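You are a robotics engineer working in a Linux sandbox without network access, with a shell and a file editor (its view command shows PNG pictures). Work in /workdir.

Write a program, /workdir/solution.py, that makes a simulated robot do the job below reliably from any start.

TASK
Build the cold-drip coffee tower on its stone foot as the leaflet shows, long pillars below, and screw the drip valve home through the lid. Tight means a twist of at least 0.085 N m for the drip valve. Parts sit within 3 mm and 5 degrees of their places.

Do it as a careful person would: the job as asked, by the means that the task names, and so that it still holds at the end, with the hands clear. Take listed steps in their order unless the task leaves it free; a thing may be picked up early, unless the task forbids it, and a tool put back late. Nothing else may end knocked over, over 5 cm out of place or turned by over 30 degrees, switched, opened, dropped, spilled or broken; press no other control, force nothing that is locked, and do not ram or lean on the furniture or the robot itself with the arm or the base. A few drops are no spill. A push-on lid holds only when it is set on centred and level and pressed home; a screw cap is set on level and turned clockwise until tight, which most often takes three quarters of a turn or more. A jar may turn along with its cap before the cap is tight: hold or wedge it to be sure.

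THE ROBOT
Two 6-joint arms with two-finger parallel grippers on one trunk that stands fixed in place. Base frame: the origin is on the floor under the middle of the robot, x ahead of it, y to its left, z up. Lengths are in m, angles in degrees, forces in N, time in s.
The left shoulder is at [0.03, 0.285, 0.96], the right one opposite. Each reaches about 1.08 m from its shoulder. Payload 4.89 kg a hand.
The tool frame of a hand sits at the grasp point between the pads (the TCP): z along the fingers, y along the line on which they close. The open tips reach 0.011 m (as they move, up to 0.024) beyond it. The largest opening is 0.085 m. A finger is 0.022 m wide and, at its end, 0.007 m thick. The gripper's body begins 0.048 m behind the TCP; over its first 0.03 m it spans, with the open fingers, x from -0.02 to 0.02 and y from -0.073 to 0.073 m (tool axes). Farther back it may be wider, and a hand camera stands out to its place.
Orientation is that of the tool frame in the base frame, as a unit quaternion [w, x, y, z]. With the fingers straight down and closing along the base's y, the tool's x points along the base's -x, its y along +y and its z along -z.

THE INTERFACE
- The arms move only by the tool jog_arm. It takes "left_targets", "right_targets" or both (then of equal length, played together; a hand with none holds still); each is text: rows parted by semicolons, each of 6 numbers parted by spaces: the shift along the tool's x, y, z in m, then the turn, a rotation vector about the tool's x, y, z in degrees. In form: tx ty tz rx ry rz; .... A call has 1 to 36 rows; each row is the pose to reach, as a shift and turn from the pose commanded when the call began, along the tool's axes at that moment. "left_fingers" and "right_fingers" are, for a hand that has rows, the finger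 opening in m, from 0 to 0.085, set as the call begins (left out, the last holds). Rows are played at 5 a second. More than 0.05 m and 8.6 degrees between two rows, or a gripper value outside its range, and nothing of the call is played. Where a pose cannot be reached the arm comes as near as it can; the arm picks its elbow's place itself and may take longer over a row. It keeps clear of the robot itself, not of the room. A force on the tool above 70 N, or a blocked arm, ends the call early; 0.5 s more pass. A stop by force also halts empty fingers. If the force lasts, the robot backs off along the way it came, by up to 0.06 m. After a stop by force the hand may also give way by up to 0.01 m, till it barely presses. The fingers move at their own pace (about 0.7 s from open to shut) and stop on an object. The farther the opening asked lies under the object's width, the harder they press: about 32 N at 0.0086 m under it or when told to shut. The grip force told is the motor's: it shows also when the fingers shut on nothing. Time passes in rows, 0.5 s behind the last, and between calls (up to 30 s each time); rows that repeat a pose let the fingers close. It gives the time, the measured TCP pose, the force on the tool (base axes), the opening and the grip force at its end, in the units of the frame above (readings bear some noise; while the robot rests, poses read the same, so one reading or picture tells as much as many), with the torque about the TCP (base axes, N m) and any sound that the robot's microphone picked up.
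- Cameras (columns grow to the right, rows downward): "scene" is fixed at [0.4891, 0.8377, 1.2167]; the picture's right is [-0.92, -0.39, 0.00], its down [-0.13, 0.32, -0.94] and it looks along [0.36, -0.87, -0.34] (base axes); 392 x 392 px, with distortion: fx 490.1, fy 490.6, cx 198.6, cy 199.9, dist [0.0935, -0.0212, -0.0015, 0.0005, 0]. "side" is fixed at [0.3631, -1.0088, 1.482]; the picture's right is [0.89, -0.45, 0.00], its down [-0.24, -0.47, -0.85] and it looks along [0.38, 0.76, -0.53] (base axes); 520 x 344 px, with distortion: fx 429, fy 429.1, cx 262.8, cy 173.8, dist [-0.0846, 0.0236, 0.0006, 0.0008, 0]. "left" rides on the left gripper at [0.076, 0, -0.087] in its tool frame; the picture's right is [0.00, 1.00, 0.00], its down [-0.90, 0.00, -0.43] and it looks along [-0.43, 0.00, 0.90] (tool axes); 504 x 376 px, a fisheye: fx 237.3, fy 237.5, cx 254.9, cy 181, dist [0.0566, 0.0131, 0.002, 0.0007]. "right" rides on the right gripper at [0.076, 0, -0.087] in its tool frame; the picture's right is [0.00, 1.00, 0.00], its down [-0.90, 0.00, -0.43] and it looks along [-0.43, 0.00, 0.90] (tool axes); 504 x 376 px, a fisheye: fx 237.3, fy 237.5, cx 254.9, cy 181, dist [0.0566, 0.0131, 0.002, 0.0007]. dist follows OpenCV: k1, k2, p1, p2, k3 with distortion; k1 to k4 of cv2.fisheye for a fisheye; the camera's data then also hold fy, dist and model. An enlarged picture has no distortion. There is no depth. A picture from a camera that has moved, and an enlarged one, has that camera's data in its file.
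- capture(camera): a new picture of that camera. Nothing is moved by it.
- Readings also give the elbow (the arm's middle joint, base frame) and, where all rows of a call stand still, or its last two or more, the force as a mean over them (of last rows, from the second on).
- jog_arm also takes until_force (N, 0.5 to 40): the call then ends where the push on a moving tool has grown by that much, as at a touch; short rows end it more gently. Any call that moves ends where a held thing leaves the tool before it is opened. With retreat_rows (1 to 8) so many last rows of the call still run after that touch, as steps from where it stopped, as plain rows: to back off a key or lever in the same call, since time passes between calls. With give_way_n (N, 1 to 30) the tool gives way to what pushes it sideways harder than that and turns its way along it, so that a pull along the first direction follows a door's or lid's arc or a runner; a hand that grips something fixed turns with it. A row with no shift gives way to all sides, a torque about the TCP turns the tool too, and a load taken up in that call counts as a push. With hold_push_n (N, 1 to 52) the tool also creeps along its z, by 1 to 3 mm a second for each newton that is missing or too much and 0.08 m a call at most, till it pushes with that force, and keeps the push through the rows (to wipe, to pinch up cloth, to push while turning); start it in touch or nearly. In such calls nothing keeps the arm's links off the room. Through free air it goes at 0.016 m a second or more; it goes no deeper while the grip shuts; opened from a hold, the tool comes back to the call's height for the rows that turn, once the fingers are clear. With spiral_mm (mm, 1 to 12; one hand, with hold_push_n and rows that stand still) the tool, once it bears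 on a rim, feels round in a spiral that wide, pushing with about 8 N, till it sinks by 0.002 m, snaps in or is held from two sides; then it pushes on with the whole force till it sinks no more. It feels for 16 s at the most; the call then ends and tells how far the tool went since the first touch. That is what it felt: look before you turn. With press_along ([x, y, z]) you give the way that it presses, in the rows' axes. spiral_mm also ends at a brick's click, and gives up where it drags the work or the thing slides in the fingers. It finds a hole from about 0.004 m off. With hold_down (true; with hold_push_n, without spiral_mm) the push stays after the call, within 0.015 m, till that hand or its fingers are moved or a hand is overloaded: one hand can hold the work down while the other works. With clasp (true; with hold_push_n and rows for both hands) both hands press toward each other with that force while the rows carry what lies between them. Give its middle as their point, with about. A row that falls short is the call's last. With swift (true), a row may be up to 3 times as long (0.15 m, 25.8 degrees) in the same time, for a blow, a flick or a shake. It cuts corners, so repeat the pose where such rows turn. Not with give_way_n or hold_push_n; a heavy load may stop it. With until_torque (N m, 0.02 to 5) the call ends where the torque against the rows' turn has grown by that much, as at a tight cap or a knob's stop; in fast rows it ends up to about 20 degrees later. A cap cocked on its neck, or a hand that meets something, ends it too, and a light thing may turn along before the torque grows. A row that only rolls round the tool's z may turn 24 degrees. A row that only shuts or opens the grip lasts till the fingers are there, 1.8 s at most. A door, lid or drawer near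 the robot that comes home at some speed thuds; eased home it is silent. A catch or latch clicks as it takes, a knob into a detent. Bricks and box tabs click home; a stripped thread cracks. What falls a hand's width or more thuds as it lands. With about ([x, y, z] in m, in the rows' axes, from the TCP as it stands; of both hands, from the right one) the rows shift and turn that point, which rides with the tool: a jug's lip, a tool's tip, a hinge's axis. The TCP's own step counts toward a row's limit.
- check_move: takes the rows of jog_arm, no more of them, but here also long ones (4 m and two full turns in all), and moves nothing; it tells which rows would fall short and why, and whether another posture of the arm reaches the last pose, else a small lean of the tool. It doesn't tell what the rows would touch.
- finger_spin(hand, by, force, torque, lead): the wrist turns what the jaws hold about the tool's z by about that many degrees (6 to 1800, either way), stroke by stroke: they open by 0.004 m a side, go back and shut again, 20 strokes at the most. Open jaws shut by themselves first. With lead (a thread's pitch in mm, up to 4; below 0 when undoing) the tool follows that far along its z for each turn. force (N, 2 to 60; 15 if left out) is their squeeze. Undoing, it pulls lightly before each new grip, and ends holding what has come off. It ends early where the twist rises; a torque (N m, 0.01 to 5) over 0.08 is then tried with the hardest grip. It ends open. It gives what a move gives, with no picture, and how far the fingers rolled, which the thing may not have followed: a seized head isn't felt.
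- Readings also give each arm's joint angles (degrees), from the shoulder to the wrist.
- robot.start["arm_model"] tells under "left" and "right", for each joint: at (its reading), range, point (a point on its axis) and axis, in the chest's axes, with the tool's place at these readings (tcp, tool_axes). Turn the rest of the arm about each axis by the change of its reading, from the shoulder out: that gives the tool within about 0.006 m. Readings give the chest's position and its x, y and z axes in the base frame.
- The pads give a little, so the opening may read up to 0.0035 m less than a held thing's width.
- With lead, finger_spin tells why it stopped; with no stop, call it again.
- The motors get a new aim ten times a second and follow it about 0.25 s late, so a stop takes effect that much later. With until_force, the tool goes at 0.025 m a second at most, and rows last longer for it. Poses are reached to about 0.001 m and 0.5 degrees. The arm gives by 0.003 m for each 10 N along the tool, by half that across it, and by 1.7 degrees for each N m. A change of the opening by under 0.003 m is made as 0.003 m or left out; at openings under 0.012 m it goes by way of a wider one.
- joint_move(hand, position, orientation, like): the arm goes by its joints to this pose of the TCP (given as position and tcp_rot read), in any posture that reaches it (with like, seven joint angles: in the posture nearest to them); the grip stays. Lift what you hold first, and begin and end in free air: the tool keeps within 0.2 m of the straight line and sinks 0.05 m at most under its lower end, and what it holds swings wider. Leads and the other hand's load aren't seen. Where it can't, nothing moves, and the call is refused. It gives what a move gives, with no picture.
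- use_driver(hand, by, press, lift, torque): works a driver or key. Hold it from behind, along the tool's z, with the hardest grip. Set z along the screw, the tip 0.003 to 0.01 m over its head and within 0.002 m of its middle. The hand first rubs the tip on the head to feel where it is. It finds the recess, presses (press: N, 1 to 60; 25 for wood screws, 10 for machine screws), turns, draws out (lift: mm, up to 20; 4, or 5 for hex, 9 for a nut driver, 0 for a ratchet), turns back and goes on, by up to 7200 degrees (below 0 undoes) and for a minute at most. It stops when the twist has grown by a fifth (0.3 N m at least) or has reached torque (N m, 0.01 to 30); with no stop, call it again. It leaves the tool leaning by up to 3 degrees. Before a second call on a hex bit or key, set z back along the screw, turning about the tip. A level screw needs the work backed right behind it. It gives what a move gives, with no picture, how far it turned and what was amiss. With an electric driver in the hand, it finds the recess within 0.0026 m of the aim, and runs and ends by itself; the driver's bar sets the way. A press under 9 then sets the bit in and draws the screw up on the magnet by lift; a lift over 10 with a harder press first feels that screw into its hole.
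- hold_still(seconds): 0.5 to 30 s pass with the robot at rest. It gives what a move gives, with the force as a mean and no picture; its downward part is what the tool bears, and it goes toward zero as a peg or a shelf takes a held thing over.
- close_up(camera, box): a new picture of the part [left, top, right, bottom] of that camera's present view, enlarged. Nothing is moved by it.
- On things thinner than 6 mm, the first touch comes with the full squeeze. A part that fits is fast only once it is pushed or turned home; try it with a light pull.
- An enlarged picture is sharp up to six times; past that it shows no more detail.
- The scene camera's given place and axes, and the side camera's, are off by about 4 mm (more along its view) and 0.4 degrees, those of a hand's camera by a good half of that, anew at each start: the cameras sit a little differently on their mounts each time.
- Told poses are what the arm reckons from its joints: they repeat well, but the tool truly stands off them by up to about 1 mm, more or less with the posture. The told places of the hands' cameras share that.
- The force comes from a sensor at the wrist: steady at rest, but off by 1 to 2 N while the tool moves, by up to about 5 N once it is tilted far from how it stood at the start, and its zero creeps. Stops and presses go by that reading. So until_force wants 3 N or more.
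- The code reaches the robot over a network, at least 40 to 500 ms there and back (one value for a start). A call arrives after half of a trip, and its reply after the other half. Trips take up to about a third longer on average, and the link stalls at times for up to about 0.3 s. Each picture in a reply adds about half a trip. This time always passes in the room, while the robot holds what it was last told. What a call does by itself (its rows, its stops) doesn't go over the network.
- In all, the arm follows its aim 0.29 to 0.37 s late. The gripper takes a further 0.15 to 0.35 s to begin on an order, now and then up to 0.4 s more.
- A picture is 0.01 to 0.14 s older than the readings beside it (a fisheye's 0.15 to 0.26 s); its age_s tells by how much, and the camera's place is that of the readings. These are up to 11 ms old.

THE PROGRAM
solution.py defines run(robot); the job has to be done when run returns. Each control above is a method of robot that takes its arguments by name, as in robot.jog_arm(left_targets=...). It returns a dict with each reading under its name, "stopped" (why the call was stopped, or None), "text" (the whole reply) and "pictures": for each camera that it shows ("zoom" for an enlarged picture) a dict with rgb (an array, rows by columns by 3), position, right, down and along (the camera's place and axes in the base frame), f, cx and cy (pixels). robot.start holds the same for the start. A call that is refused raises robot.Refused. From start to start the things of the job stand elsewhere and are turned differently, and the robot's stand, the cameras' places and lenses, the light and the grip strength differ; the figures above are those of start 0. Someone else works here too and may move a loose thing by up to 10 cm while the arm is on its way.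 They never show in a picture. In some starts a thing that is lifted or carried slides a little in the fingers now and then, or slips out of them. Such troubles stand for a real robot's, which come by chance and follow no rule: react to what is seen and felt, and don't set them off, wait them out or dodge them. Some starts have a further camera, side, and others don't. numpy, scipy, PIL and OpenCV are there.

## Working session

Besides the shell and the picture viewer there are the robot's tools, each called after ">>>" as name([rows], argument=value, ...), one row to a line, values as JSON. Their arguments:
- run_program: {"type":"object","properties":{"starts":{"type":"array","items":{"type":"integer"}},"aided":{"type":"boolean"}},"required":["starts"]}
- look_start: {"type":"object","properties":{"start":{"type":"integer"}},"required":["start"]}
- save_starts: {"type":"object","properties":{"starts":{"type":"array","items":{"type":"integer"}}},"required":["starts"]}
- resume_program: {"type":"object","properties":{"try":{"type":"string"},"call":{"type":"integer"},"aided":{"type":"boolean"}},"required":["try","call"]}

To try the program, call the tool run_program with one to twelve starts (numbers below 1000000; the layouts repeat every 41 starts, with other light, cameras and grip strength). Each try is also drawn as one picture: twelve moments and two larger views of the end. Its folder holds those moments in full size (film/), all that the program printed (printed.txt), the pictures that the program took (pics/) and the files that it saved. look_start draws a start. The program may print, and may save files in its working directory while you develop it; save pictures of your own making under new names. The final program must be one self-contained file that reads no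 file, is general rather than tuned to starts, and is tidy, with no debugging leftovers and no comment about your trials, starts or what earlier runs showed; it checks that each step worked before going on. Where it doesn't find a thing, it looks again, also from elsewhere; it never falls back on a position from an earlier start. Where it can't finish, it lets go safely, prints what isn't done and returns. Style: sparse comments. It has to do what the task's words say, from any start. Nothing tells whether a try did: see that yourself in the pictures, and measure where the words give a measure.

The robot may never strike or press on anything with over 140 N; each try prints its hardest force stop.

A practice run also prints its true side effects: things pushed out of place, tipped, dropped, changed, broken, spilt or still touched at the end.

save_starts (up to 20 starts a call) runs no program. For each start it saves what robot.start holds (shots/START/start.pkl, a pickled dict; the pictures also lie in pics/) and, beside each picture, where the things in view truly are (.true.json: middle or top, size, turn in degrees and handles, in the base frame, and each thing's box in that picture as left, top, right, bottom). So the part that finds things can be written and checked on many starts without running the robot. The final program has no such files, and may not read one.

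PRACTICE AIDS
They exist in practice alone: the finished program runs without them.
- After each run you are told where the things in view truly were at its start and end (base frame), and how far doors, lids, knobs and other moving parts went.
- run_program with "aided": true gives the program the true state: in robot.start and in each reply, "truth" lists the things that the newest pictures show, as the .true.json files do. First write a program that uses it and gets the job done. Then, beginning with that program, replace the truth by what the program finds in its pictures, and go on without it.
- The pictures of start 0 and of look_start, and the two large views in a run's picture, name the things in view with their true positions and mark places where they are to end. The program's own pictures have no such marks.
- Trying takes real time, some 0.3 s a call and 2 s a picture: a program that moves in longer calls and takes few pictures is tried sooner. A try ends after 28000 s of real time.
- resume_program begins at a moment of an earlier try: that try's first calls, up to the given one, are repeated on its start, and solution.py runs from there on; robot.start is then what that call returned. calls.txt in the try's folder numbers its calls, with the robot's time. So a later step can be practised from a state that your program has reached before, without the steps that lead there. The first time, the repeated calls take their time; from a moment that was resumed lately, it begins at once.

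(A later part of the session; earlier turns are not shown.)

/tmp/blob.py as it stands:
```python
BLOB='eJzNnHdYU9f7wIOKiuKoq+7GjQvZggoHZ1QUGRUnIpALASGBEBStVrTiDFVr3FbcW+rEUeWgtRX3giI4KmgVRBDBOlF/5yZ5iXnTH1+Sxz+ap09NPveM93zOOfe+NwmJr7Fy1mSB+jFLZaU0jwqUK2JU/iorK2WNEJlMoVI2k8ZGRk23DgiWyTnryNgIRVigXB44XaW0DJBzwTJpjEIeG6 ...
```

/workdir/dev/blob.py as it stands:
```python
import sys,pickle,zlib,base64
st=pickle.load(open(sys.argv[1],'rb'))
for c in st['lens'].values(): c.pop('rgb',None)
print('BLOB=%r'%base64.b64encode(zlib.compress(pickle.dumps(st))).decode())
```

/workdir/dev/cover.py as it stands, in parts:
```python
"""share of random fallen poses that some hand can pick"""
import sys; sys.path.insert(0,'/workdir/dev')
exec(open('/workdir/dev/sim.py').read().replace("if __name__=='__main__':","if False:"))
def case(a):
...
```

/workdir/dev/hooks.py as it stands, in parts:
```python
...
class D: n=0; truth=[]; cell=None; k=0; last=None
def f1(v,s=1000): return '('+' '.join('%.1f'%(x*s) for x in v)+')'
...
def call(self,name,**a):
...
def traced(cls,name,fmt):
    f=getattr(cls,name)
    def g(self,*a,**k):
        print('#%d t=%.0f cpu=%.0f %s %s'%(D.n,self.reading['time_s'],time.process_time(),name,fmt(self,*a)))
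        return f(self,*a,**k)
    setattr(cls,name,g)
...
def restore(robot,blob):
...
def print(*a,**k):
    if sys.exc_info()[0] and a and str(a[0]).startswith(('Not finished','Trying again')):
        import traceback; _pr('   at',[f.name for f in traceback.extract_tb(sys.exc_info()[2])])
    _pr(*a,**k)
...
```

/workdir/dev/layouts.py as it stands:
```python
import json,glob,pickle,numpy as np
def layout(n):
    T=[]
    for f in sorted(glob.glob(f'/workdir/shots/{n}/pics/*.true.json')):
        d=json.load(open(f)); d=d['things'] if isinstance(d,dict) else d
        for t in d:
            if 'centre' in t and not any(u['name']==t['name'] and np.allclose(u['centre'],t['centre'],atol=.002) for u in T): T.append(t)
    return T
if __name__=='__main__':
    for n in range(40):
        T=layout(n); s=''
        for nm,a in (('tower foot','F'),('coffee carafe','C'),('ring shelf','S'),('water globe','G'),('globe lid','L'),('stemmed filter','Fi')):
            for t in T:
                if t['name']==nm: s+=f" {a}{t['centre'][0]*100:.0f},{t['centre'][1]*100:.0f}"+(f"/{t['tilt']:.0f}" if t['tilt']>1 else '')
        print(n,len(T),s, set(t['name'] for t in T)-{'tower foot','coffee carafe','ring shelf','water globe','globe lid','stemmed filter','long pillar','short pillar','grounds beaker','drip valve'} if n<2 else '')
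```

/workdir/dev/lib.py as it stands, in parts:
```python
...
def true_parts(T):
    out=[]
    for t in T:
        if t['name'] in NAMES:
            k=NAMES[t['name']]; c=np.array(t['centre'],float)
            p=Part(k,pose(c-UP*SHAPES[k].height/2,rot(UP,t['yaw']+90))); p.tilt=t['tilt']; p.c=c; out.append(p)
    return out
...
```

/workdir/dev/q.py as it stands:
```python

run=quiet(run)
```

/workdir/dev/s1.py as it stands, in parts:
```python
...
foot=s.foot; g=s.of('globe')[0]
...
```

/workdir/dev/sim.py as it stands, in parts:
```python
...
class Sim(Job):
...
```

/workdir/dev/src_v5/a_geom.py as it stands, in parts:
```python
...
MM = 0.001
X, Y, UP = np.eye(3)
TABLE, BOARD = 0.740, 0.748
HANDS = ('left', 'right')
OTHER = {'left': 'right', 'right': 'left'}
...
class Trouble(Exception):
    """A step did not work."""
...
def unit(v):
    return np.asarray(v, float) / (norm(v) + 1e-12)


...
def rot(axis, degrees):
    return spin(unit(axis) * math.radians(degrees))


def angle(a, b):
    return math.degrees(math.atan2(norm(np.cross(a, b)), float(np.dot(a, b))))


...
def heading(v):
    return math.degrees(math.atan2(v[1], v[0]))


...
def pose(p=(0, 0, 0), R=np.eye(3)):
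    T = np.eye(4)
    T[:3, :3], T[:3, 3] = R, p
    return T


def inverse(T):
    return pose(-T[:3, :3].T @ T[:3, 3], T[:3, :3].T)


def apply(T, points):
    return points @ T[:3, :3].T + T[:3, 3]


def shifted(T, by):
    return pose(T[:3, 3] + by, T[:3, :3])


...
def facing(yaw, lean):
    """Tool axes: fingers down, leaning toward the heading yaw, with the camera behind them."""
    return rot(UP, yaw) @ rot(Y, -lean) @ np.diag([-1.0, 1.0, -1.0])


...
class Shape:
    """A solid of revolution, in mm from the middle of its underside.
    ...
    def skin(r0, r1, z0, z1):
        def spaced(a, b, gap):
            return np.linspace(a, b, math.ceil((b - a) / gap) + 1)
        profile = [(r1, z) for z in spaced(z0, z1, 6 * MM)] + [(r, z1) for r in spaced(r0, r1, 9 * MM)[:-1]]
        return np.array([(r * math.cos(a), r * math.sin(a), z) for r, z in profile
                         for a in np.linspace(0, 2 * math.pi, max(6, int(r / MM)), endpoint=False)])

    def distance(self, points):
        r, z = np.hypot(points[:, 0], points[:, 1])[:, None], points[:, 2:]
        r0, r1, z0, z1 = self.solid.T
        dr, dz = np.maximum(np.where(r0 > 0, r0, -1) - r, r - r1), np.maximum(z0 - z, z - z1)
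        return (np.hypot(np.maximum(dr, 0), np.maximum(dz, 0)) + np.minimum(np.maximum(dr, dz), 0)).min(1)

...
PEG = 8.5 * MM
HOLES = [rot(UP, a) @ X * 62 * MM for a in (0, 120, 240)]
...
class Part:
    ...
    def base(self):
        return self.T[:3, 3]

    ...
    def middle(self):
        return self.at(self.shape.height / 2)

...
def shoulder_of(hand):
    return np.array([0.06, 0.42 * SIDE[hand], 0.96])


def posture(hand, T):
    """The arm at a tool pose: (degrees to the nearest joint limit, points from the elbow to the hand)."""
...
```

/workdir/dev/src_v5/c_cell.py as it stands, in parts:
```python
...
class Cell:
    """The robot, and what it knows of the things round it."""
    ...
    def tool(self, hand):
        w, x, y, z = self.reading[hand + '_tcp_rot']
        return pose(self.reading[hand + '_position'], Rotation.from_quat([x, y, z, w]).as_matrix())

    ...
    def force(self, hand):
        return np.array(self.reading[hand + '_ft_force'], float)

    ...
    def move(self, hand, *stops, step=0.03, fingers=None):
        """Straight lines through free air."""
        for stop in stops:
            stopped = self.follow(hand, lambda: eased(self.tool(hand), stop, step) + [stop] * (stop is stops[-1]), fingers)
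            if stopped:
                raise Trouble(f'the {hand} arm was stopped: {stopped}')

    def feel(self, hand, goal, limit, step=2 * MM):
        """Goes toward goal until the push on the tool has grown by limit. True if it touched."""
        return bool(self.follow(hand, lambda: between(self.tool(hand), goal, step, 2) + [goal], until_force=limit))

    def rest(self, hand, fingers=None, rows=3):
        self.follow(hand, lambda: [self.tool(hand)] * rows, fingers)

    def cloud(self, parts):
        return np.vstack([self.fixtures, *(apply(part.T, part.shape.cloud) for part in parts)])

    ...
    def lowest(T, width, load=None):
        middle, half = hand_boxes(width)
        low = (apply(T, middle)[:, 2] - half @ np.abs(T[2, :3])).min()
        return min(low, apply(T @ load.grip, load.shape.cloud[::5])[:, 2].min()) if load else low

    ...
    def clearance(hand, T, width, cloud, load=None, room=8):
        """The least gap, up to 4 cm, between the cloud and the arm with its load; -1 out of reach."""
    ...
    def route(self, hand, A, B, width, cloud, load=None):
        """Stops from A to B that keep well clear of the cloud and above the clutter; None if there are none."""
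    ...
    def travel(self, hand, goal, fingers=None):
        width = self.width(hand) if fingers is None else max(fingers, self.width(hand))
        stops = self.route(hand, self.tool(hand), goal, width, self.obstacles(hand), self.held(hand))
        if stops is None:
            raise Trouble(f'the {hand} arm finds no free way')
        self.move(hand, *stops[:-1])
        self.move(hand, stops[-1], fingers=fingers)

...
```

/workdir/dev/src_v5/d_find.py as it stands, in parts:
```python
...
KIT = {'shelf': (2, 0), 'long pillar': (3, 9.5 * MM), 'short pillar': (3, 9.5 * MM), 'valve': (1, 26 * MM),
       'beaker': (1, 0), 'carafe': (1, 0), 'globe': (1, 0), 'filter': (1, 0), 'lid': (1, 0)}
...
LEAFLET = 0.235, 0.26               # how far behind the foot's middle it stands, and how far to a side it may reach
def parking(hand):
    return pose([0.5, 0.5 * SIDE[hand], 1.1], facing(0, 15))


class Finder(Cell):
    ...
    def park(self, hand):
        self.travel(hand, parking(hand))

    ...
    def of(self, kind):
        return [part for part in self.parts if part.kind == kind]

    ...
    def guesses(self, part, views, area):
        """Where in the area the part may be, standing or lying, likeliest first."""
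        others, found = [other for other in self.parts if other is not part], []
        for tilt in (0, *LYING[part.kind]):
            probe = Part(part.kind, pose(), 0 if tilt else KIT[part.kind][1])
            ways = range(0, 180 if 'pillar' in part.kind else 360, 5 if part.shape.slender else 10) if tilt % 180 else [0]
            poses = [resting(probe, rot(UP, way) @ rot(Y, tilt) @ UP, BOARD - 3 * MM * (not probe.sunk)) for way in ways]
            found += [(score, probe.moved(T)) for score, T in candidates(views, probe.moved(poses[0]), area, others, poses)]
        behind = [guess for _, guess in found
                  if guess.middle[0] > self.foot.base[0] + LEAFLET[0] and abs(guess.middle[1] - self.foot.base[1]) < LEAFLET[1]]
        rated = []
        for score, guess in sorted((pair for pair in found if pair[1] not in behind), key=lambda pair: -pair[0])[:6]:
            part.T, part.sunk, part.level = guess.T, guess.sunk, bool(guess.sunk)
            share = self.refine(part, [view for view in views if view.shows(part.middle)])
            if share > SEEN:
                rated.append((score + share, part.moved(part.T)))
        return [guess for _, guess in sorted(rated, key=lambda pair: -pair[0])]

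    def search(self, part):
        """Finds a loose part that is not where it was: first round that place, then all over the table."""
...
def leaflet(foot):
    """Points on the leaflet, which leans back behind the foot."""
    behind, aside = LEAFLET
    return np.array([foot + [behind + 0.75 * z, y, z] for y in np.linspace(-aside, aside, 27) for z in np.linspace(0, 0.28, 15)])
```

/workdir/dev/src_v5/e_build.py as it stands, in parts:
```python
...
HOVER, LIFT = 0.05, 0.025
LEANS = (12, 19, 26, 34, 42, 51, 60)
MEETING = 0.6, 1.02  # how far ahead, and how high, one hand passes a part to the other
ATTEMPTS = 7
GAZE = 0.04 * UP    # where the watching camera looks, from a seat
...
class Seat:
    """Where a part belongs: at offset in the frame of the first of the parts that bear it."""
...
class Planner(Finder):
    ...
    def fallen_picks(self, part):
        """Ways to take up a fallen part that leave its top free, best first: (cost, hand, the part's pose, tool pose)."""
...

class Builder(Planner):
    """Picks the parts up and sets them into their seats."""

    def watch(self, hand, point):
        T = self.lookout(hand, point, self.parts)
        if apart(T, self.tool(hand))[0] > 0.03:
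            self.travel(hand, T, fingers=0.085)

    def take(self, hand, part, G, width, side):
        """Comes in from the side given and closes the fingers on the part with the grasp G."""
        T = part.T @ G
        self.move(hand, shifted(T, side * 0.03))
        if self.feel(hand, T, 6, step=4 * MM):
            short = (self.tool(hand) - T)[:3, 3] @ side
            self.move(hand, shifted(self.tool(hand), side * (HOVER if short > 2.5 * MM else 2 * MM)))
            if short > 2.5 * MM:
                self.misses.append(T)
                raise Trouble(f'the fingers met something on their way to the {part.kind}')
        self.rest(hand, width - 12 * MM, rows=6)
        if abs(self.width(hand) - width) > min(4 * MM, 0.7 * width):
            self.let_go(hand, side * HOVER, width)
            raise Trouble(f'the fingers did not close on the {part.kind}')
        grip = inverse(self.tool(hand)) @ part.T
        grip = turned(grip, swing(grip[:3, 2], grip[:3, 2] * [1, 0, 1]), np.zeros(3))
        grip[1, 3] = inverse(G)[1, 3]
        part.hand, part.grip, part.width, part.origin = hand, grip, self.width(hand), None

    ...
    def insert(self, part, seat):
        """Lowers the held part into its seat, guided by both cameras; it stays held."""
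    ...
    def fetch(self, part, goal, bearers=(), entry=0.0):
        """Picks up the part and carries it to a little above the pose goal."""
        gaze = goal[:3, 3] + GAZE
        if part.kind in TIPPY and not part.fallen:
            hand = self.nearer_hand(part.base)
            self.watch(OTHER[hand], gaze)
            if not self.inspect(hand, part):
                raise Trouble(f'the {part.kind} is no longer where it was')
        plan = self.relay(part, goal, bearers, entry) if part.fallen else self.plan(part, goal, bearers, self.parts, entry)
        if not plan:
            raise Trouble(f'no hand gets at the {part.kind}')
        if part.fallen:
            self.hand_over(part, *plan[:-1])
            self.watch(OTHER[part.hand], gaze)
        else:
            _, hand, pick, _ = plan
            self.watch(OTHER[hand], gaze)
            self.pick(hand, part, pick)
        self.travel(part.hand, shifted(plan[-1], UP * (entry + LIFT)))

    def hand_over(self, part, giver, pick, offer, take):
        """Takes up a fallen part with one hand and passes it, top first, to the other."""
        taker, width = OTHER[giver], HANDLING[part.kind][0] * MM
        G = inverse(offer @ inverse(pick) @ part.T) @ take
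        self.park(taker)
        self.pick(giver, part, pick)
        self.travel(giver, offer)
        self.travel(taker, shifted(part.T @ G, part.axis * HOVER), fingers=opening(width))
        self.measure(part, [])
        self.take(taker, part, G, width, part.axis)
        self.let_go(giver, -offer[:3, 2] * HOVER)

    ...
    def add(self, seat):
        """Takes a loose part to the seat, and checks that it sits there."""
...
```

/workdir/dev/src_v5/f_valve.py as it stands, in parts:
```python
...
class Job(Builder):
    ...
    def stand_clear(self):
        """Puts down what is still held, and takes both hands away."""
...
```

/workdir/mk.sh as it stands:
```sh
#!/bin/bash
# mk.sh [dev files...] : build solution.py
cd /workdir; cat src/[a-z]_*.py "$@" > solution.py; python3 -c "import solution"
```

View /workdir/runs/028_start68/film.png

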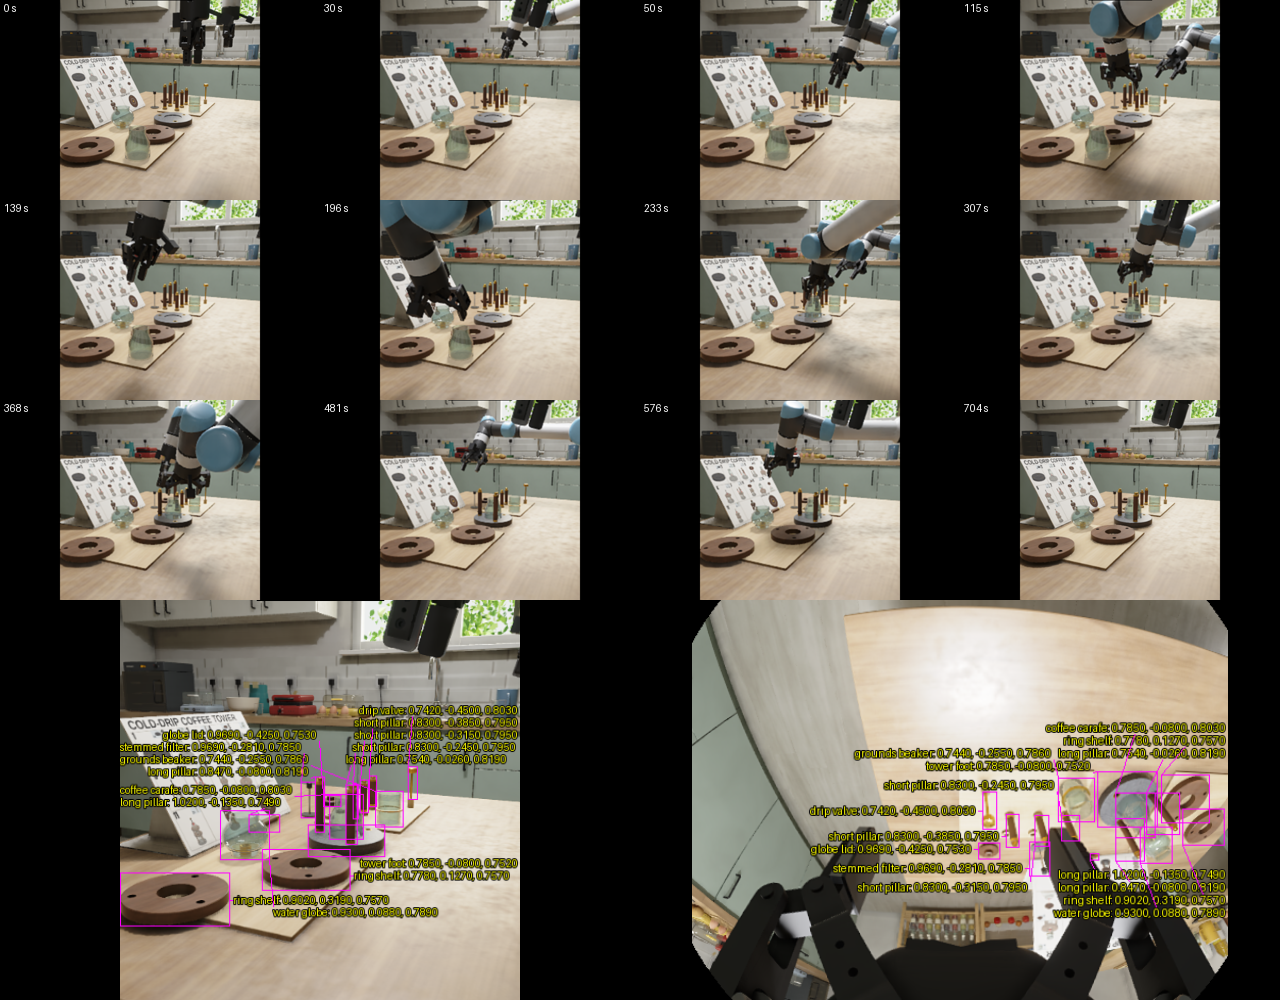

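```bash
cd /workdir; python3 - <<'E'
import cv2,numpy as np,glob
fs=['253_right','255_right','259_zoom','261_zoom']
ims=[cv2.imread(f'runs/028_start68/pics/{f}.png')[::-1,::-1] for f in fs]
S=np.zeros((504*2,504*2,3),np.uint8)
for k,i in enumerate(ims): S[k//2*504:k//2*504+i.shape[0],k%2*504:k%2*504+i.shape[1]]=i[:504,:504]
cv2.imwrite('/tmp/a.png',S)
E
sed -n 120,175p runs/028_start68/calls.txt | cut -c1-170; cat runs/028_start68/printed.txt | head -5
```

```text
120 357.3 s jog_arm
121 357.5 s close_up
122 357.8 s close_up
123 361.0 s jog_arm
124 363.5 s jog_arm
125 363.8 s close_up
126 364.0 s close_up
127 367.6 s jog_arm
128 369.6 s jog_arm
129 373.8 s jog_arm
130 374.0 s close_up
131 375.6 s jog_arm
132 378.3 s jog_arm
133 381.0 s jog_arm
134 383.4 s jog_arm
135 385.8 s jog_arm
136 391.4 s jog_arm
137 393.7 s jog_arm
138 393.9 s close_up
139 394.2 s close_up
140 396.5 s jog_arm
141 396.7 s close_up
142 397.0 s close_up
143 398.6 s jog_arm
144 402.1 s jog_arm
145 402.3 s close_up
146 402.6 s close_up
147 405.4 s jog_arm
148 407.9 s jog_arm
149 408.1 s close_up
150 408.4 s close_up
151 411.6 s jog_arm
152 417.1 s jog_arm
153 422.0 s jog_arm
154 422.2 s capture
155 426.8 s jog_arm
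156 427.0 s capture
157 434.8 s jog_arm
158 435.0 s capture
159 450.5 s jog_arm
160 454.8 s jog_arm
161 454.9 s close_up
162 459.5 s jog_arm
163 459.8 s close_up
164 463.8 s jog_arm
165 468.2 s jog_arm
166 468.4 s capture
167 473.0 s jog_arm
168 473.2 s capture
169 480.9 s jog_arm
170 481.1 s capture
171 497.5 s jog_arm
172 502.3 s jog_arm
173 502.4 s close_up
174 507.1 s jog_arm
175 507.2 s close_up
Trying again: the carafe slipped out of the fingers.
Trying again: the long pillar slipped out of the fingers.
Trying again: no hand gets at the long pillar.
Trying again: no hand gets at the long pillar.
Trying again: no hand gets at the long pillar.
```

View /tmp/a.png

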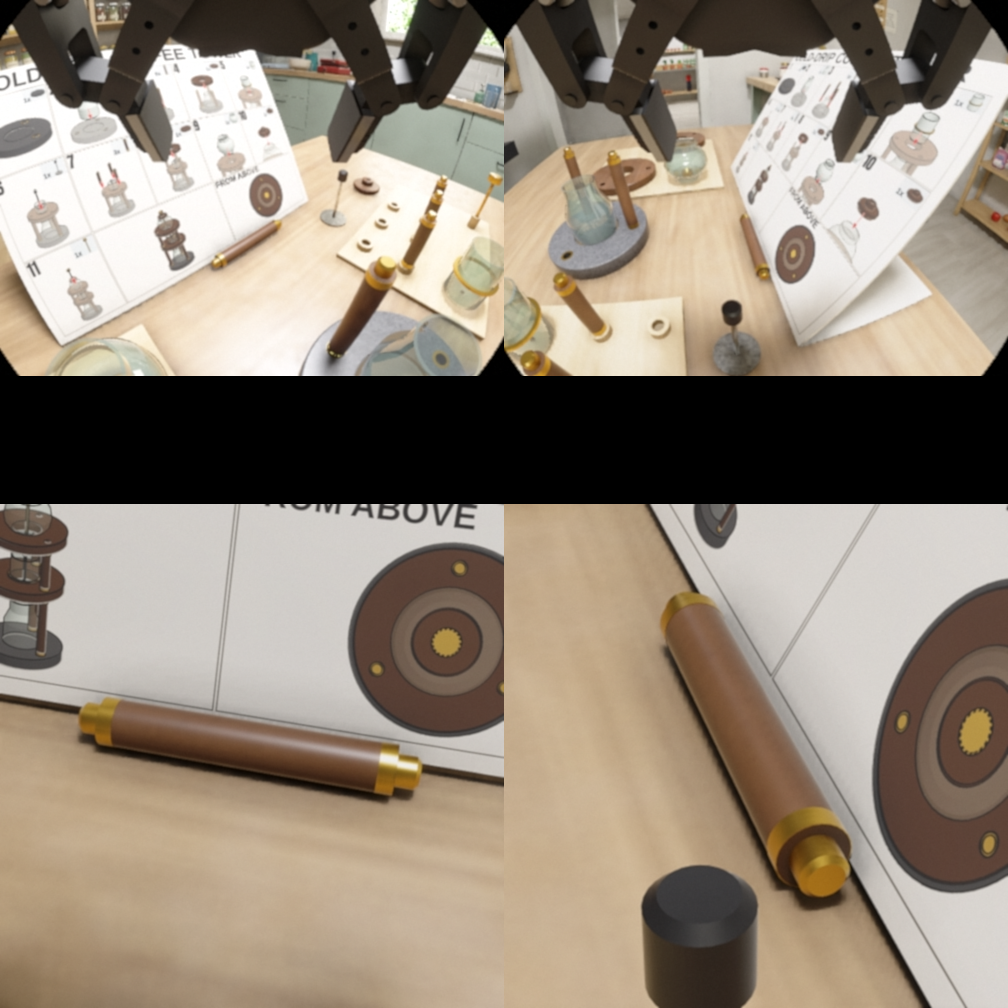

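```bash
cd /workdir; python3 - <<'E'
import cv2,numpy as np,glob,json,os,re
ims=[]
for s in (40,42,68,70):
    fs=sorted(glob.glob(f'runs/028_start{s}/pics/*.png'))
    names=[os.path.basename(f)[:-4] for f in fs]
    calls=[l.split() for l in open(f'runs/028_start{s}/calls.txt') if l[0].isdigit()]
    cap=[(int(c[0]),c[1]) for c in calls if c[3]=='capture']
    print(s,cap)
    print([n for n in names if 'zoom' not in n])
E
```

```text
40 [(3, '7.4'), (5, '10.7'), (7, '14.6'), (9, '17.7'), (12, '26.6'), (14, '29.9'), (16, '33.7'), (18, '37.0'), (70, '192.9'), (72, '197.6'), (74, '205.5'), (114, '317.4'), (117, '319.9'), (121, '325.5'), (138, '361.9'), (140, '368.2'), (143, '378.6'), (163, '441.6'), (167, '447.1'), (206, '521.0'), (209, '523.6'), (213, '529.3'), (229, '561.3'), (232, '563.9'), (236, '572.9'), (349, '787.7'), (352, '790.4'), (356, '796.1')]
['000_left', '000_right', '000_scene', '000_side', '004_left', '006_left', '009_left', '011_left', '015_right', '018_right', '020_right', '023_right', '089_left', '091_left', '094_left', '140_right', '143_right', '147_right', '166_right', '168_right', '172_right', '194_right', '199_right', '241_left', '244_left', '248_left', '265_right', '268_right', '272_right', '391_left', '394_left', '399_left']
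42 [(3, '6.5'), (5, '9.9'), (7, '14.0'), (9, '17.1'), (12, '26.2'), (14, '29.6'), (16, '33.5'), (18, '36.9'), (95, '225.8'), (98, '228.5'), (102, '234.8'), (141, '309.3'), (144, '312.4'), (148, '318.3'), (164, '350.5'), (167, '353.3'), (171, '358.3'), (175, '362.9'), (179, '372.1'), (247, '511.7'), (249, '516.5'), (251, '524.5'), (326, '707.1'), (329, '710.0'), (333, '716.0')]
['000_left', '000_right', '000_scene', '000_side', '004_left', '006_left', '009_left', '011_left', '015_right', '018_right', '020_right', '023_right', '117_right', '121_right', '125_right', '169_left', '172_left', '177_left', '195_right', '198_right', '202_right', '206_right', '211_right', '284_right', '286_right', '289_right', '369_left', '372_left', '376_left']
68 [(3, '6.9'), (5, '10.3'), (7, '14.3'), (9, '17.5'), (12, '26.5'), (14, '29.9'), (16, '33.6'), (18, '37.0'), (49, '141.5'), (51, '146.3'), (53, '154.3'), (69, '228.4'), (94, '276.5'), (96, '281.3'), (98, '289.2'), (154, '422.2'), (156, '427.0'), (158, '435.0'), (166, '468.4'), (168, '473.2'), (170, '481.1'), (178, '515.9'), (180, '520.6'), (182, '528.7'), (190, '563.5'), (192, '568.2'), (194, '576.2'), (202, '607.5'), (204, '612.2'), (206, '620.2'), (214, '655.7'), (216, '660.5'), (218, '668.5')]
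['000_left', '000_right', '000_scene', '000_side', '004_left', '006_left', '009_left', '011_left', '015_right', '018_right', '020_right', '023_right', '063_left', '066_left', '069_left', '089_left', '118_right', '120_right', '122_right', '184_right', '186_right', '188_right', '197_right', '199_right', '202_right', '211_right', '213_right', '215_right', '224_right', '226_right', '229_right', '238_right', '240_right', '242_right', '251_right', '253_right', '255_right']
70 [(3, '7.1'), (5, '10.4'), (7, '14.2'), (9, '17.3'), (12, '26.2'), (14, '29.4'), (16, '33.3'), (18, '36.5'), (166, '354.1'), (169, '356.7'), (173, '362.3'), (189, '393.6'), (192, '396.2'), (200, '405.0'), (204, '414.1'), (318, '626.3'), (321, '628.9'), (325, '634.5'), (346, '679.3'), (348, '684.0'), (350, '691.9')]
['000_left', '000_right', '000_scene', '000_side', '004_left', '006_left', '009_left', '011_left', '015_right', '018_right', '020_right', '023_right', '196_left', '199_left', '204_left', '221_right', '224_right', '233_right', '237_right', '359_left', '362_left', '366_left', '388_left', '391_left', '393_left']
```

```bash
cd /workdir; python3 - <<'E'
import cv2,numpy as np
fs=['40/pics/091_left','40/pics/168_right','40/pics/172_right','42/pics/286_right','42/pics/289_right','68/pics/066_left','68/pics/118_right','68/pics/122_right','70/pics/391_left']
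ims=[cv2.resize(cv2.imread(f'runs/028_start{f}.png')[::-1,::-1],None,fx=.85,fy=.85,interpolation=cv2.INTER_AREA) for f in fs]
h,w=ims[0].shape[:2]
S=np.zeros((h*3,w*3,3),np.uint8)
for k,i in enumerate(ims):
    cv2.putText(i,fs[k],(5,15),0,.5,(0,255,255),1); S[k//3*h:k//3*h+h,k%3*w:k%3*w+w]=i
cv2.imwrite('/tmp/a.png',S)
E
sed -n 80,96p runs/028_start68/calls.txt | tr '\n' '|'
```

```text
80 242.0 s close_up|81 242.2 s close_up|82 246.4 s jog_arm|83 251.9 s jog_arm|84 252.1 s close_up|85 253.5 s jog_arm|86 256.2 s jog_arm|87 258.6 s jog_arm|88 261.1 s jog_arm|89 263.1 s jog_arm|90 265.2 s jog_arm|91 267.1 s jog_arm|92 273.6 s jog_arm|93 276.3 s jog_arm|94 276.5 s capture|95 281.1 s jog_arm|96 281.3 s capture|
```

View /tmp/a.png

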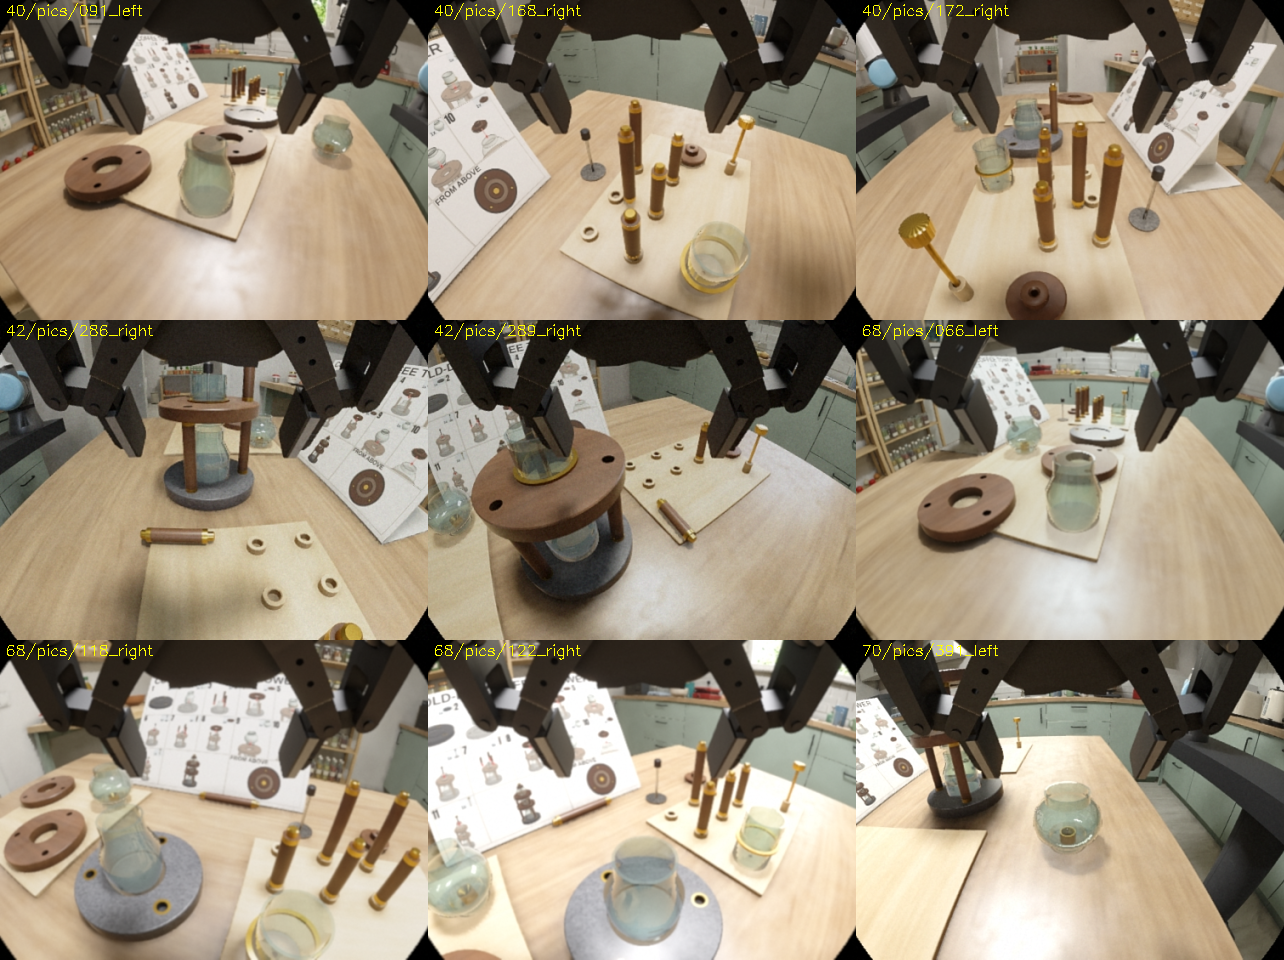

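```bash
cd /workdir; export OMP_NUM_THREADS=1 OPENBLAS_NUM_THREADS=1; cat dev/cover.py; cat > dev/edge.py <<'E'
import sys; sys.path.insert(0,'/workdir/dev')
exec(open('/workdir/dev/sim.py').read().replace("if __name__=='__main__':","if False:"))
import builtins
def scene(n):
    s=Sim(n); L=true_parts(layout(n)); s.foot=next(p for p in L if p.kind=='foot')
    for p in L: p.sunk=KIT.get(p.kind,(0,0))[1]
    s.parts=[s.foot]+[p for p in L if p is not s.foot]; s.fixtures=leaflet(s.foot.base); return s
if __name__=='__main__':
  for n in (27,30):
    s=scene(n); p=s.of('long pillar')[0]; p.sunk=0; builtins.print(n,s.foot.base)
    for dy in (-.055,-.13,-.23):
        row=[]
        for back in (0,.015,.025,.04,.06,.08):
            p.T=pose(s.foot.base+[.235-back,dy-.0635,.0091],rot(X,-90)); t=time.process_time()
            f=s.fallen_picks(p); row.append('%d(%s)'%(len(f),'%.1f'%f[0][0] if f else ''))
        builtins.print(dy,row,time.process_time()-t)
E
python3 dev/edge.py
```

```text
"""share of random fallen poses that some hand can pick"""
import sys; sys.path.insert(0,'/workdir/dev')
exec(open('/workdir/dev/sim.py').read().replace("if __name__=='__main__':","if False:"))
def case(a):
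    kind,n=a; s=Sim(n%40,1); rng=np.random.default_rng(n)
    L=true_parts(layout(n%40)); s.foot=foot=next(p for p in L if p.kind=='foot'); s.fixtures=leaflet(foot.base); s.parts=L
    for p in L: p.sunk=KIT.get(p.kind,(0,0))[1]
    p=rng.choice([p for p in L if p.kind==kind]); order=['carafe','long pillar','shelf','beaker','filter','short pillar','globe','lid','valve']
    gone=order[:order.index(kind)+1]; P=[foot]
    for o in L:
        if o.kind in gone and o.sunk: s.fixtures=np.vstack([s.fixtures,o.base+Shape.skin(0,.012,0,o.sunk)])
        if o.kind not in gone+['foot']: P.append(o)
    P.append(Part('carafe',shifted(foot.T,UP*.02)))
    P+=[Part('long pillar',pose(apply(foot.T,h+UP*.015))) for h in HOLES[:2 if kind=='long pillar' else 3]]
    if kind!='long pillar': P.append(Part('shelf',shifted(foot.T,UP*.133)))
    if kind in('short pillar','lid','valve'): P+=[Part('short pillar',pose(apply(foot.T,h+UP*.142))) for h in HOLES[:2 if kind=='short pillar' else 3]]
    if kind in('lid','valve'): P+=[Part('shelf',shifted(foot.T,UP*.225)),Part('globe',shifted(foot.T,UP*.227))]
    cl=s.cloud(P)
    for _ in range(500):
        t=rng.uniform(0,.8)**2; q=Part(kind,pose(p.base*(1-t)+foot.base*t+flat(rng.normal(0,.05,3))))
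        tilt=LYING[kind][-1]; w=rng.uniform(0,360)
        q.T=resting(q,rot(UP,w)@rot(Y,tilt)@UP,BOARD)
        if q.shape.distance(apply(inverse(q.T),cl)).min()>0 and not overlaps(q,P) and q.middle[0]<foot.base[0]+.2: break
    s.parts=P+[q]; t=time.process_time(); r=s.fallen_picks(q)
    return len(r),time.process_time()-t,((q.middle-foot.base)[:2]*100).round().astype(int).tolist(),round(w)
if __name__=='__main__':
    import multiprocessing as mp
    with mp.Pool(2) as PP:
        for kind in sys.argv[1:]:
            R=PP.map(case,[(kind,n) for n in range(60)])
            print(kind,'ok %d/60'%sum(r[0]>0 for r in R),'cpu %.1f'%np.mean([r[1] for r in R]),[r[2:] for r in R if not r[0]][:12],flush=True)
27 [ 0.785 -0.08   0.74 ]
-0.055 ['0()', '0()', '4(5.5)', '14(3.6)', '23(2.9)', '56(2.5)'] 0.7338603350000001
-0.13 ['0()', '10(6.2)', '16(4.7)', '18(2.9)', '35(2.7)', '63(2.0)'] 0.8152720470000006
-0.23 ['2(6.2)', '8(5.0)', '4(5.3)', '2(5.7)', '4(5.1)', '4(4.4)'] 1.030951443000001
30 [ 0.835 -0.08   0.74 ]
-0.055 ['0()', '0()', '0()', '0()', '0()', '6(4.0)'] 0.554458447
-0.13 ['0()', '0()', '0()', '0()', '6(4.5)', '13(3.6)'] 0.5599896900000019
-0.23 ['0()', '0()', '0()', '0()', '2(5.6)', '1(6.0)'] 0.571268449999998
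```

```bash
cd /workdir; export OMP_NUM_THREADS=1 OPENBLAS_NUM_THREADS=1
python3 - <<'E'
p='src/e_build.py'; s=open(p).read()
s=s.replace('''

class Builder(Planner):
''','''
    def rake(self, part):
        """How the shut fingers reach behind a lying pillar to roll it clear: (hand, tool pose, way, their slope), or None."""
        others, found = self.cloud(p for p in self.parts if p is not part), []

        def gaps(shift):
            return part.shape.distance(apply(inverse(shifted(part.T, shift)), others))

        across = unit(np.cross(part.axis, UP))
        way = max((across, -across), key=lambda way: sum(gaps(way * d).min() > 0 for d in (0.02, 0.04, 0.06)) - way[0] / 2)
        others = others[(gaps(0 * X) > 0.03) | ((others - part.middle) @ way > 0)]     # what it lies against is felt for
        for hand, yaw, lean, roll in itertools.product(HANDS, range(-60, 61, 12), LEANS, range(0, 360, 45)):
            R = facing(heading(part.middle - shoulder_of(hand)) + yaw, lean) @ rot(UP, roll)
            back = unit(np.cross(R[:, 2], part.axis))
            back *= -np.sign(back @ way)
            half = max(np.abs(back @ R[:, :2]) @ size for size in ((11 * MM, 7.5 * MM), (7.5 * MM, 13 * MM)))
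            T = pose(part.middle + back * (part.shape.radius + half + 1.5 * MM), R)
            T = shifted(T, R[:, 2] * (part.bottom + 2.5 * MM - self.lowest(T, 0)) / R[2, 2])
            gap = min(self.clearance(hand, shifted(T, shift), 0, others, room=14)
                      for shift in (0 * X, -R[:, 2] * HOVER, way * 0.025 + UP * 0.01, way * 0.05 + UP * 0.014))
            if gap > 4 * MM:
                cost = abs(back[2]) + abs(back @ R[:, 1]) / 2 + max(0, 30 - posture(hand, T)[0]) / 30 - min(gap, 0.02) / 0.02
                found.append((cost, hand, T, way, min(angle(back, UP), 70) / 2))
        for _, hand, T, way, slope in sorted(found, key=lambda option: option[0])[:8]:
            if self.route(hand, parking(hand), shifted(T, -T[:3, 2] * HOVER), 0.085, others):
                return hand, T, way, slope
        return None


class Builder(Planner):
''')
s=s.replace('''        if not plan:
            raise Trouble(f'no hand gets at the {part.kind}')
        if part.fallen:
''','''        if not plan:
            rake = part.fallen and 'pillar' in part.kind and self.rake(part)
            if rake:
                self.roll_clear(part, *rake)
            raise Trouble(f'the {part.kind} had to be rolled clear' if rake else f'no hand gets at the {part.kind}')
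        if part.fallen:
''')
s=s.replace('''    def hand_over(self, part''','''    def roll_clear(self, part, hand, T, way, slope):
        """Draws the finger tips up and over a lying pillar, so that it rolls under them."""
        self.park(OTHER[hand])
        self.travel(hand, shifted(T, -T[:3, 2] * HOVER), fingers=0)
        self.rest(hand, 0)
        if self.feel(hand, T, 3, step=1.5 * MM):
            self.move(hand, shifted(self.tool(hand), -T[:3, 2] * 2 * MM))
        rise = max(0, part.middle[2] + part.shape.radius - 1.5 * MM - self.lowest(self.tool(hand), 0))
        crest = shifted(self.tool(hand), rise * (UP + way / math.tan(math.radians(slope))))
        if not self.feel(hand, crest, 12):
            self.feel(hand, shifted(crest, way * 0.018), 12)
        part.T = shifted(part.T, way * 0.025)

    def hand_over(self, part''')
s=s.replace('''            self.move(hand, shifted(self.tool(hand), side * (HOVER if short > 2.5 * MM else 2 * MM)))
            if short > 2.5 * MM:
''','''            barred = short > (5.5 if part.fallen else 2.5) * MM
            self.move(hand, shifted(self.tool(hand), side * (HOVER if barred else 1.5 * MM)))
            if barred:
''')
s=s.replace("ATTEMPTS = 7","ATTEMPTS = 10")
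open(p,'w').write(s)
p='src/d_find.py'; s=open(p).read()
s=s.replace('''        behind = [guess for _, guess in found
                  if guess.middle[0] > self.foot.base[0] + LEAFLET[0] and abs(guess.middle[1] - self.foot.base[1]) < LEAFLET[1]]
''','''        x, y = self.foot.base[:2] + [LEAFLET[0] + 0.01, 0]
        behind = [guess for _, guess in found if guess.middle[0] > x and abs(guess.middle[1] - y) < LEAFLET[1]]
''')
open(p,'w').write(s)
E
cat > dev/edge2.py <<'E'
exec(open('/workdir/dev/edge.py').read().split("if __name__=='__main__':\n  for")[0])
for n in (27,30):
    s=scene(n); p=s.of('long pillar')[0]; p.sunk=0; builtins.print(n,s.foot.base)
    s.parts+=[Part('long pillar',pose(apply(s.foot.T,h+UP*.015))) for h in HOLES]+[Part('shelf',shifted(s.foot.T,UP*.133))]
    s.parts=[o for o in s.parts if o.kind not in('globe','filter') and not(o.kind=='long pillar' and o.sunk)]
    for dy in (-.055,-.13,-.23):
        row=[]
        for back in (0,.015,.04,.07):
            p.T=pose(s.foot.base+[.235-back,dy-.0635,.0091],rot(X,-90)); t=time.process_time()
            f=s.rake(p); row.append(f and '%s z%s y%s sl%.0f r%.0f'%(f[0][0],f[1][:3,2].round(1),f[1][:3,1].round(1),f[3],posture(f[0],f[1])[0]))
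        builtins.print(dy,row,'%.1f'%(time.process_time()-t))
E
python3 dev/edge2.py
```

```text
27 [ 0.785 -0.08   0.74 ]
-0.055 ['r z[ 0.4  0.4 -0.8] y[-0.   0.9  0.4] sl31 r24', 'r z[ 0.4  0.4 -0.8] y[-0.   0.9  0.4] sl31 r32', 'r z[ 0.3  0.4 -0.8] y[-0.2  0.9  0.4] sl34 r37', 'r z[ 0.1  0.7 -0.7] y[0.2 0.7 0.7] sl35 r34'] 5.6
-0.13 ['r z[ 0.4  0.  -0.9] y[-0.  1.  0.] sl32 r26', 'r z[ 0.4  0.2 -0.9] y[0.3 0.9 0.3] sl33 r33', 'r z[ 0.3 -0.1 -0.9] y[0.2 1.  0. ] sl35 r31', 'r z[ 0.2  0.3 -0.9] y[0.5 0.8 0.3] sl35 r35'] 3.7
-0.23 ['r z[ 0.4 -0.  -0.9] y[0.1 1.  0. ] sl32 r34', 'r z[ 0.2  0.2 -0.9] y[0.  1.  0.2] sl35 r22', 'r z[ 0.2  0.3 -0.9] y[-0.2  1.   0.2] sl35 r30', 'r z[ 0.1 -0.2 -1. ] y[ 0.1  1.  -0.1] sl35 r31'] 3.1
30 [ 0.835 -0.08   0.74 ]
-0.055 [None, None, 'r z[ 0.4  0.4 -0.8] y[-0.   0.9  0.4] sl31 r17', 'r z[ 0.3  0.4 -0.8] y[-0.2  0.9  0.4] sl34 r28'] 3.7
-0.13 [None, 'r z[ 0.5  0.2 -0.8] y[-0.2 -0.9 -0.4] sl29 r17', 'r z[ 0.5  0.2 -0.8] y[0.2 0.9 0.4] sl29 r32', 'r z[ 0.3  0.1 -0.9] y[0.3 0.9 0.2] sl35 r22'] 3.2
-0.23 ['r z[ 0.5  0.2 -0.8] y[-0.3  0.9  0. ] sl29 r17', 'r z[ 0.5  0.3 -0.8] y[ 0.5 -0.9  0. ] sl30 r23', 'r z[ 0.4  0.4 -0.8] y[ 0.7 -0.7  0. ] sl32 r29', 'r z[ 0.2  0.2 -0.9] y[ 0.7 -0.7  0. ] sl35 r23'] 2.9
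```

```bash
cd /workdir; cat dev/r5.py; ./mk.sh dev/hooks.py dev/q.py
```

```text
def run(robot):
    j=restore(robot,BLOB); done=list(j.built); _add=j.add
    j.take_stock=j.clear_the_back=lambda:None
    def add(seat):
        if done: return done.pop(0)
        return _add(seat)
    j.add=add
    for p in j.built:
        if 'pillar' in p.kind:
            k=sum(1 for o in j.built[:j.built.index(p)] if o.kind==p.kind)
            j.fixtures=np.vstack([j.fixtures,np.array([*(j.foot.base[:2]+[.11 if 'long' in p.kind else .045,-.165-.07*k]),BOARD])+Shape.skin(0,.012,0,.0095)])
    j.build(); j.stand_clear()
```

>>> run_program(starts=[68], aided=true)

```text
start 68: the program ran to its end; ended at 1108 s after 503 calls; force stops 0; side effects: none; picture: runs/029_start68/film.png
truly, at the start (base frame, m): tower foot middle [0.785, -0.08, 0.752], turned -90.0 degrees; long pillar middle [0.895, -0.245, 0.812], turned -90.0 degrees; long pillar middle [0.895, -0.315, 0.812], turned -90.0 degrees; long pillar middle [0.895, -0.385, 0.812], turned -90.0 degrees; ring shelf middle [0.778, 0.127, 0.757], turned -90.0 degrees; short pillar middle [0.83, -0.245, 0.795], turned -90.0 degrees; short pillar middle [0.83, -0.315, 0.795], turned -90.0 degrees; short pillar middle [0.83, -0.385, 0.795], turned -90.0 degrees; ring shelf middle [0.902, 0.319, 0.757], turned 72.0 degrees; coffee carafe middle [0.746, 0.293, 0.791], turned -90.0 degrees; grounds beaker middle [0.744, -0.255, 0.786], turned -90.0 degrees; stemmed filter middle [0.969, -0.281, 0.785], turned -16.0 degrees; water globe middle [0.93, 0.087, 0.789], turned -31.0 degrees; globe lid middle [0.969, -0.425, 0.753], turned -161.0 degrees; drip valve middle [0.742, -0.45, 0.803], turned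 90.0 degrees; wide glassware board middle [0.846, 0.193, 0.744], turned -90.0 degrees
truly, at the end (base frame, m): tower foot middle [0.785, -0.08, 0.752], turned -90.0 degrees; long pillar middle [0.847, -0.08, 0.819], turned -54.0 degrees; long pillar middle [0.754, -0.026, 0.819], turned -6.0 degrees; long pillar middle [0.754, -0.134, 0.819], turned -54.0 degrees; ring shelf middle [0.784, -0.08, 0.883], turned -90.0 degrees; short pillar middle [0.846, -0.08, 0.929], turned -66.0 degrees; short pillar middle [0.753, -0.027, 0.929], turned -78.0 degrees; short pillar middle [0.753, -0.134, 0.929], turned -66.0 degrees; ring shelf middle [0.784, -0.081, 0.976], turned 30.0 degrees; coffee carafe middle [0.785, -0.08, 0.803], turned -114.0 degrees; grounds beaker middle [0.785, -0.08, 0.894], turned -78.0 degrees; stemmed filter middle [0.784, -0.08, 0.905], turned -15.0 degrees; water globe middle [0.784, -0.081, 1.01], turned -46.0 degrees; globe lid middle [0.784, -0.082, 1.057], turned -137.0 degrees; drip valve middle [0.784, -0.081, 1.029], turned 117.0 degrees
The beaker stopped short of its seat; trying again.
!!! #194 SLIP the filter slipped out of the fingers tool(966.8 -281.5 863.1) w 3.1
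Trying again: the filter slipped out of the fingers.
The tower stands, and the valve is tight at 0.16 N m.
```

```bash
cd /workdir; ls runs/029_start68/*.pkl | head -6; grep -n " add " runs/029_start68/log.txt | head -5; grep -n -A12 "SLIP" runs/029_start68/log.txt | cut -c1-160; grep -n "tighten\|centre\|check_home" runs/029_start68/log.txt | cut -c1-160; tail -12 runs/029_start68/log.txt | cut -c1-160
```

```text
runs/029_start68/state_036.pkl
runs/029_start68/state_059.pkl
runs/029_start68/state_082.pkl
runs/029_start68/state_106.pkl
runs/029_start68/state_130.pkl
runs/029_start68/state_153.pkl
23:#36 t=78 cpu=21 add carafe
41:#59 t=140 cpu=23 add long pillar
58:#82 t=180 cpu=25 add long pillar
75:#106 t=224 cpu=27 add long pillar
93:#130 t=268 cpu=30 add shelf
143:!!! #194 SLIP the filter slipped out of the fingers tool(966.8 -281.5 863.1) w 3.1
144-    stemmed filter [0.971, -0.286, 0.785] 0 -27.0
145-   at ['persist', 'work', 'fetch', 'g', 'pick', 'move', 'follow', 'play', 'play']
146-Trying again: the filter slipped out of the fingers.
147-     seat error (-184.7 201.8 96.7) turn(-0.0 -0.3 0.0)
148-#197 t=388 cpu=39 search filter
149-   #205 refine filter q=0.68 at(970.8 -286.6 739.3) moved(-0.1 0.1 0.3) err(-0.1 -0.8 -0.7) tilt 0.3/0 
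150-   #205 refine filter q=0.68 at(970.8 -286.6 739.3) moved(-0.1 0.1 0.3) err(-0.1 -0.8 -0.7) tilt 0.3/0 
151-   #205 refine filter q=0.28 at(825.9 -396.6 750.8) moved(1.4 -3.8 1.3) err(-143.4 -104.8 10.4) tilt 7.7/0 
152-   #211 refine filter q=0.69 at(971.8 -284.7 739.1) moved(0.9 1.1 0.1) err(0.9 1.4 -0.9) tilt 0.1/0 
153-   #216 refine filter q=0.68 at(971.6 -284.8 739.3) moved(0.7 0.9 -1.7) err(0.7 1.3 -0.7) tilt 0.1/0 
154-#216 t=462 cpu=64 pick right filter yaw 12 lean 19 room 49
155-   #218 pick filter q=0.72 at(971.3 -285.7 739.1) moved(0.6 0.1 -0.2) err(0.4 0.4 -0.9) tilt 0.3/0 
306:#483 tighten -> 0.160205268049745
      twist -0.045
#483 tighten -> 0.160205268049745
   #485 stop: stopped in row 5 (left hand): the held thing left the tool; the commanded pose is now the measured one | F(1.0 0.4 -2.3)
     seat error (-0.8 -0.4 -3.0) turn(-0.0 0.0 0.0)
   #493 sits lid q=0.71 at(783.9 -80.8 1044.0) moved(-0.6 -1.2 -0.1) err(-0.1 1.2 0.0) tilt 0.0/0 0.49
   #493 sits valve q=0.57 at(784.8 -82.0 973.7) moved(0.3 -2.4 -0.5) err(0.6 -0.8 -0.3) tilt 0.3/0 
     seat error (-0.9 1.2 0.4) turn(0.2 0.2 0.0)
     seat error (-0.9 1.2 0.0) turn(-0.0 0.0 -0.0)
   #501 sits lid q=0.71 at(783.7 -80.4 1044.0) moved(-0.4 -0.6 -0.0) err(-0.3 1.6 0.0) tilt 0.0/0 0.49
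   #501 sits valve q=0.56 at(783.9 -80.5 973.7) moved(-0.2 -0.8 -0.4) err(0.2 0.4 -0.3) tilt 0.3/0 
     seat error (-0.3 0.1 0.3) turn(-0.1 -0.3 0.0)
The tower stands, and the valve is tight at 0.16 N m.
```

```bash
cd /workdir; python3 dev/blob.py runs/029_start68/state_106.pkl > /tmp/blob.py
cat > dev/r6.py <<'E'
traced(Builder,'roll_clear',lambda s,p,h,T,w,sl:'%s z%s y%s way%s slope %.0f at%s'%(h,f1(T[:3,2],1),f1(T[:3,1],1),f1(w,1),sl,f1(p.middle)))
_feel=Cell.feel
def feel(self,hand,goal,limit,**k):
    r=_feel(self,hand,goal,limit,**k)
    if sys._getframe(1).f_code.co_name=='roll_clear':
        self.call('capture',camera=hand); print('   #%d roll touch %s low %.1f F%s'%(D.n,r,self.lowest(self.tool(hand),0)*1000,f1(self.force(hand),1)),[t['centre'] for t in D.truth if 'pillar' in t['name'] and t['tilt']>45])
    return r
Cell.feel=feel
def run(robot):
    j=restore(robot,BLOB); j.call('hold_still',seconds=.5); D.n=163
    for k in range(3): j.fixtures=np.vstack([j.fixtures,np.array([*(j.foot.base[:2]+[.11,-.165-.07*k]),BOARD])+Shape.skin(0,.012,0,.0095)])
    p=next(p for p in j.of('long pillar') if p not in j.built); p.T=pose([.98,-.15,.74]); j.search(p)
    holes=sorted(HOLES,key=lambda hole:-(j.foot.T[:3,:3]@hole)@[1,.3,0])
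    j.add(Seat('long pillar',[j.foot],holes[2]+UP*(.024-PEG))); j.stand_clear()
E
./mk.sh dev/hooks.py /tmp/blob.py dev/r6.py dev/q.py
```

```text
(no output)
```

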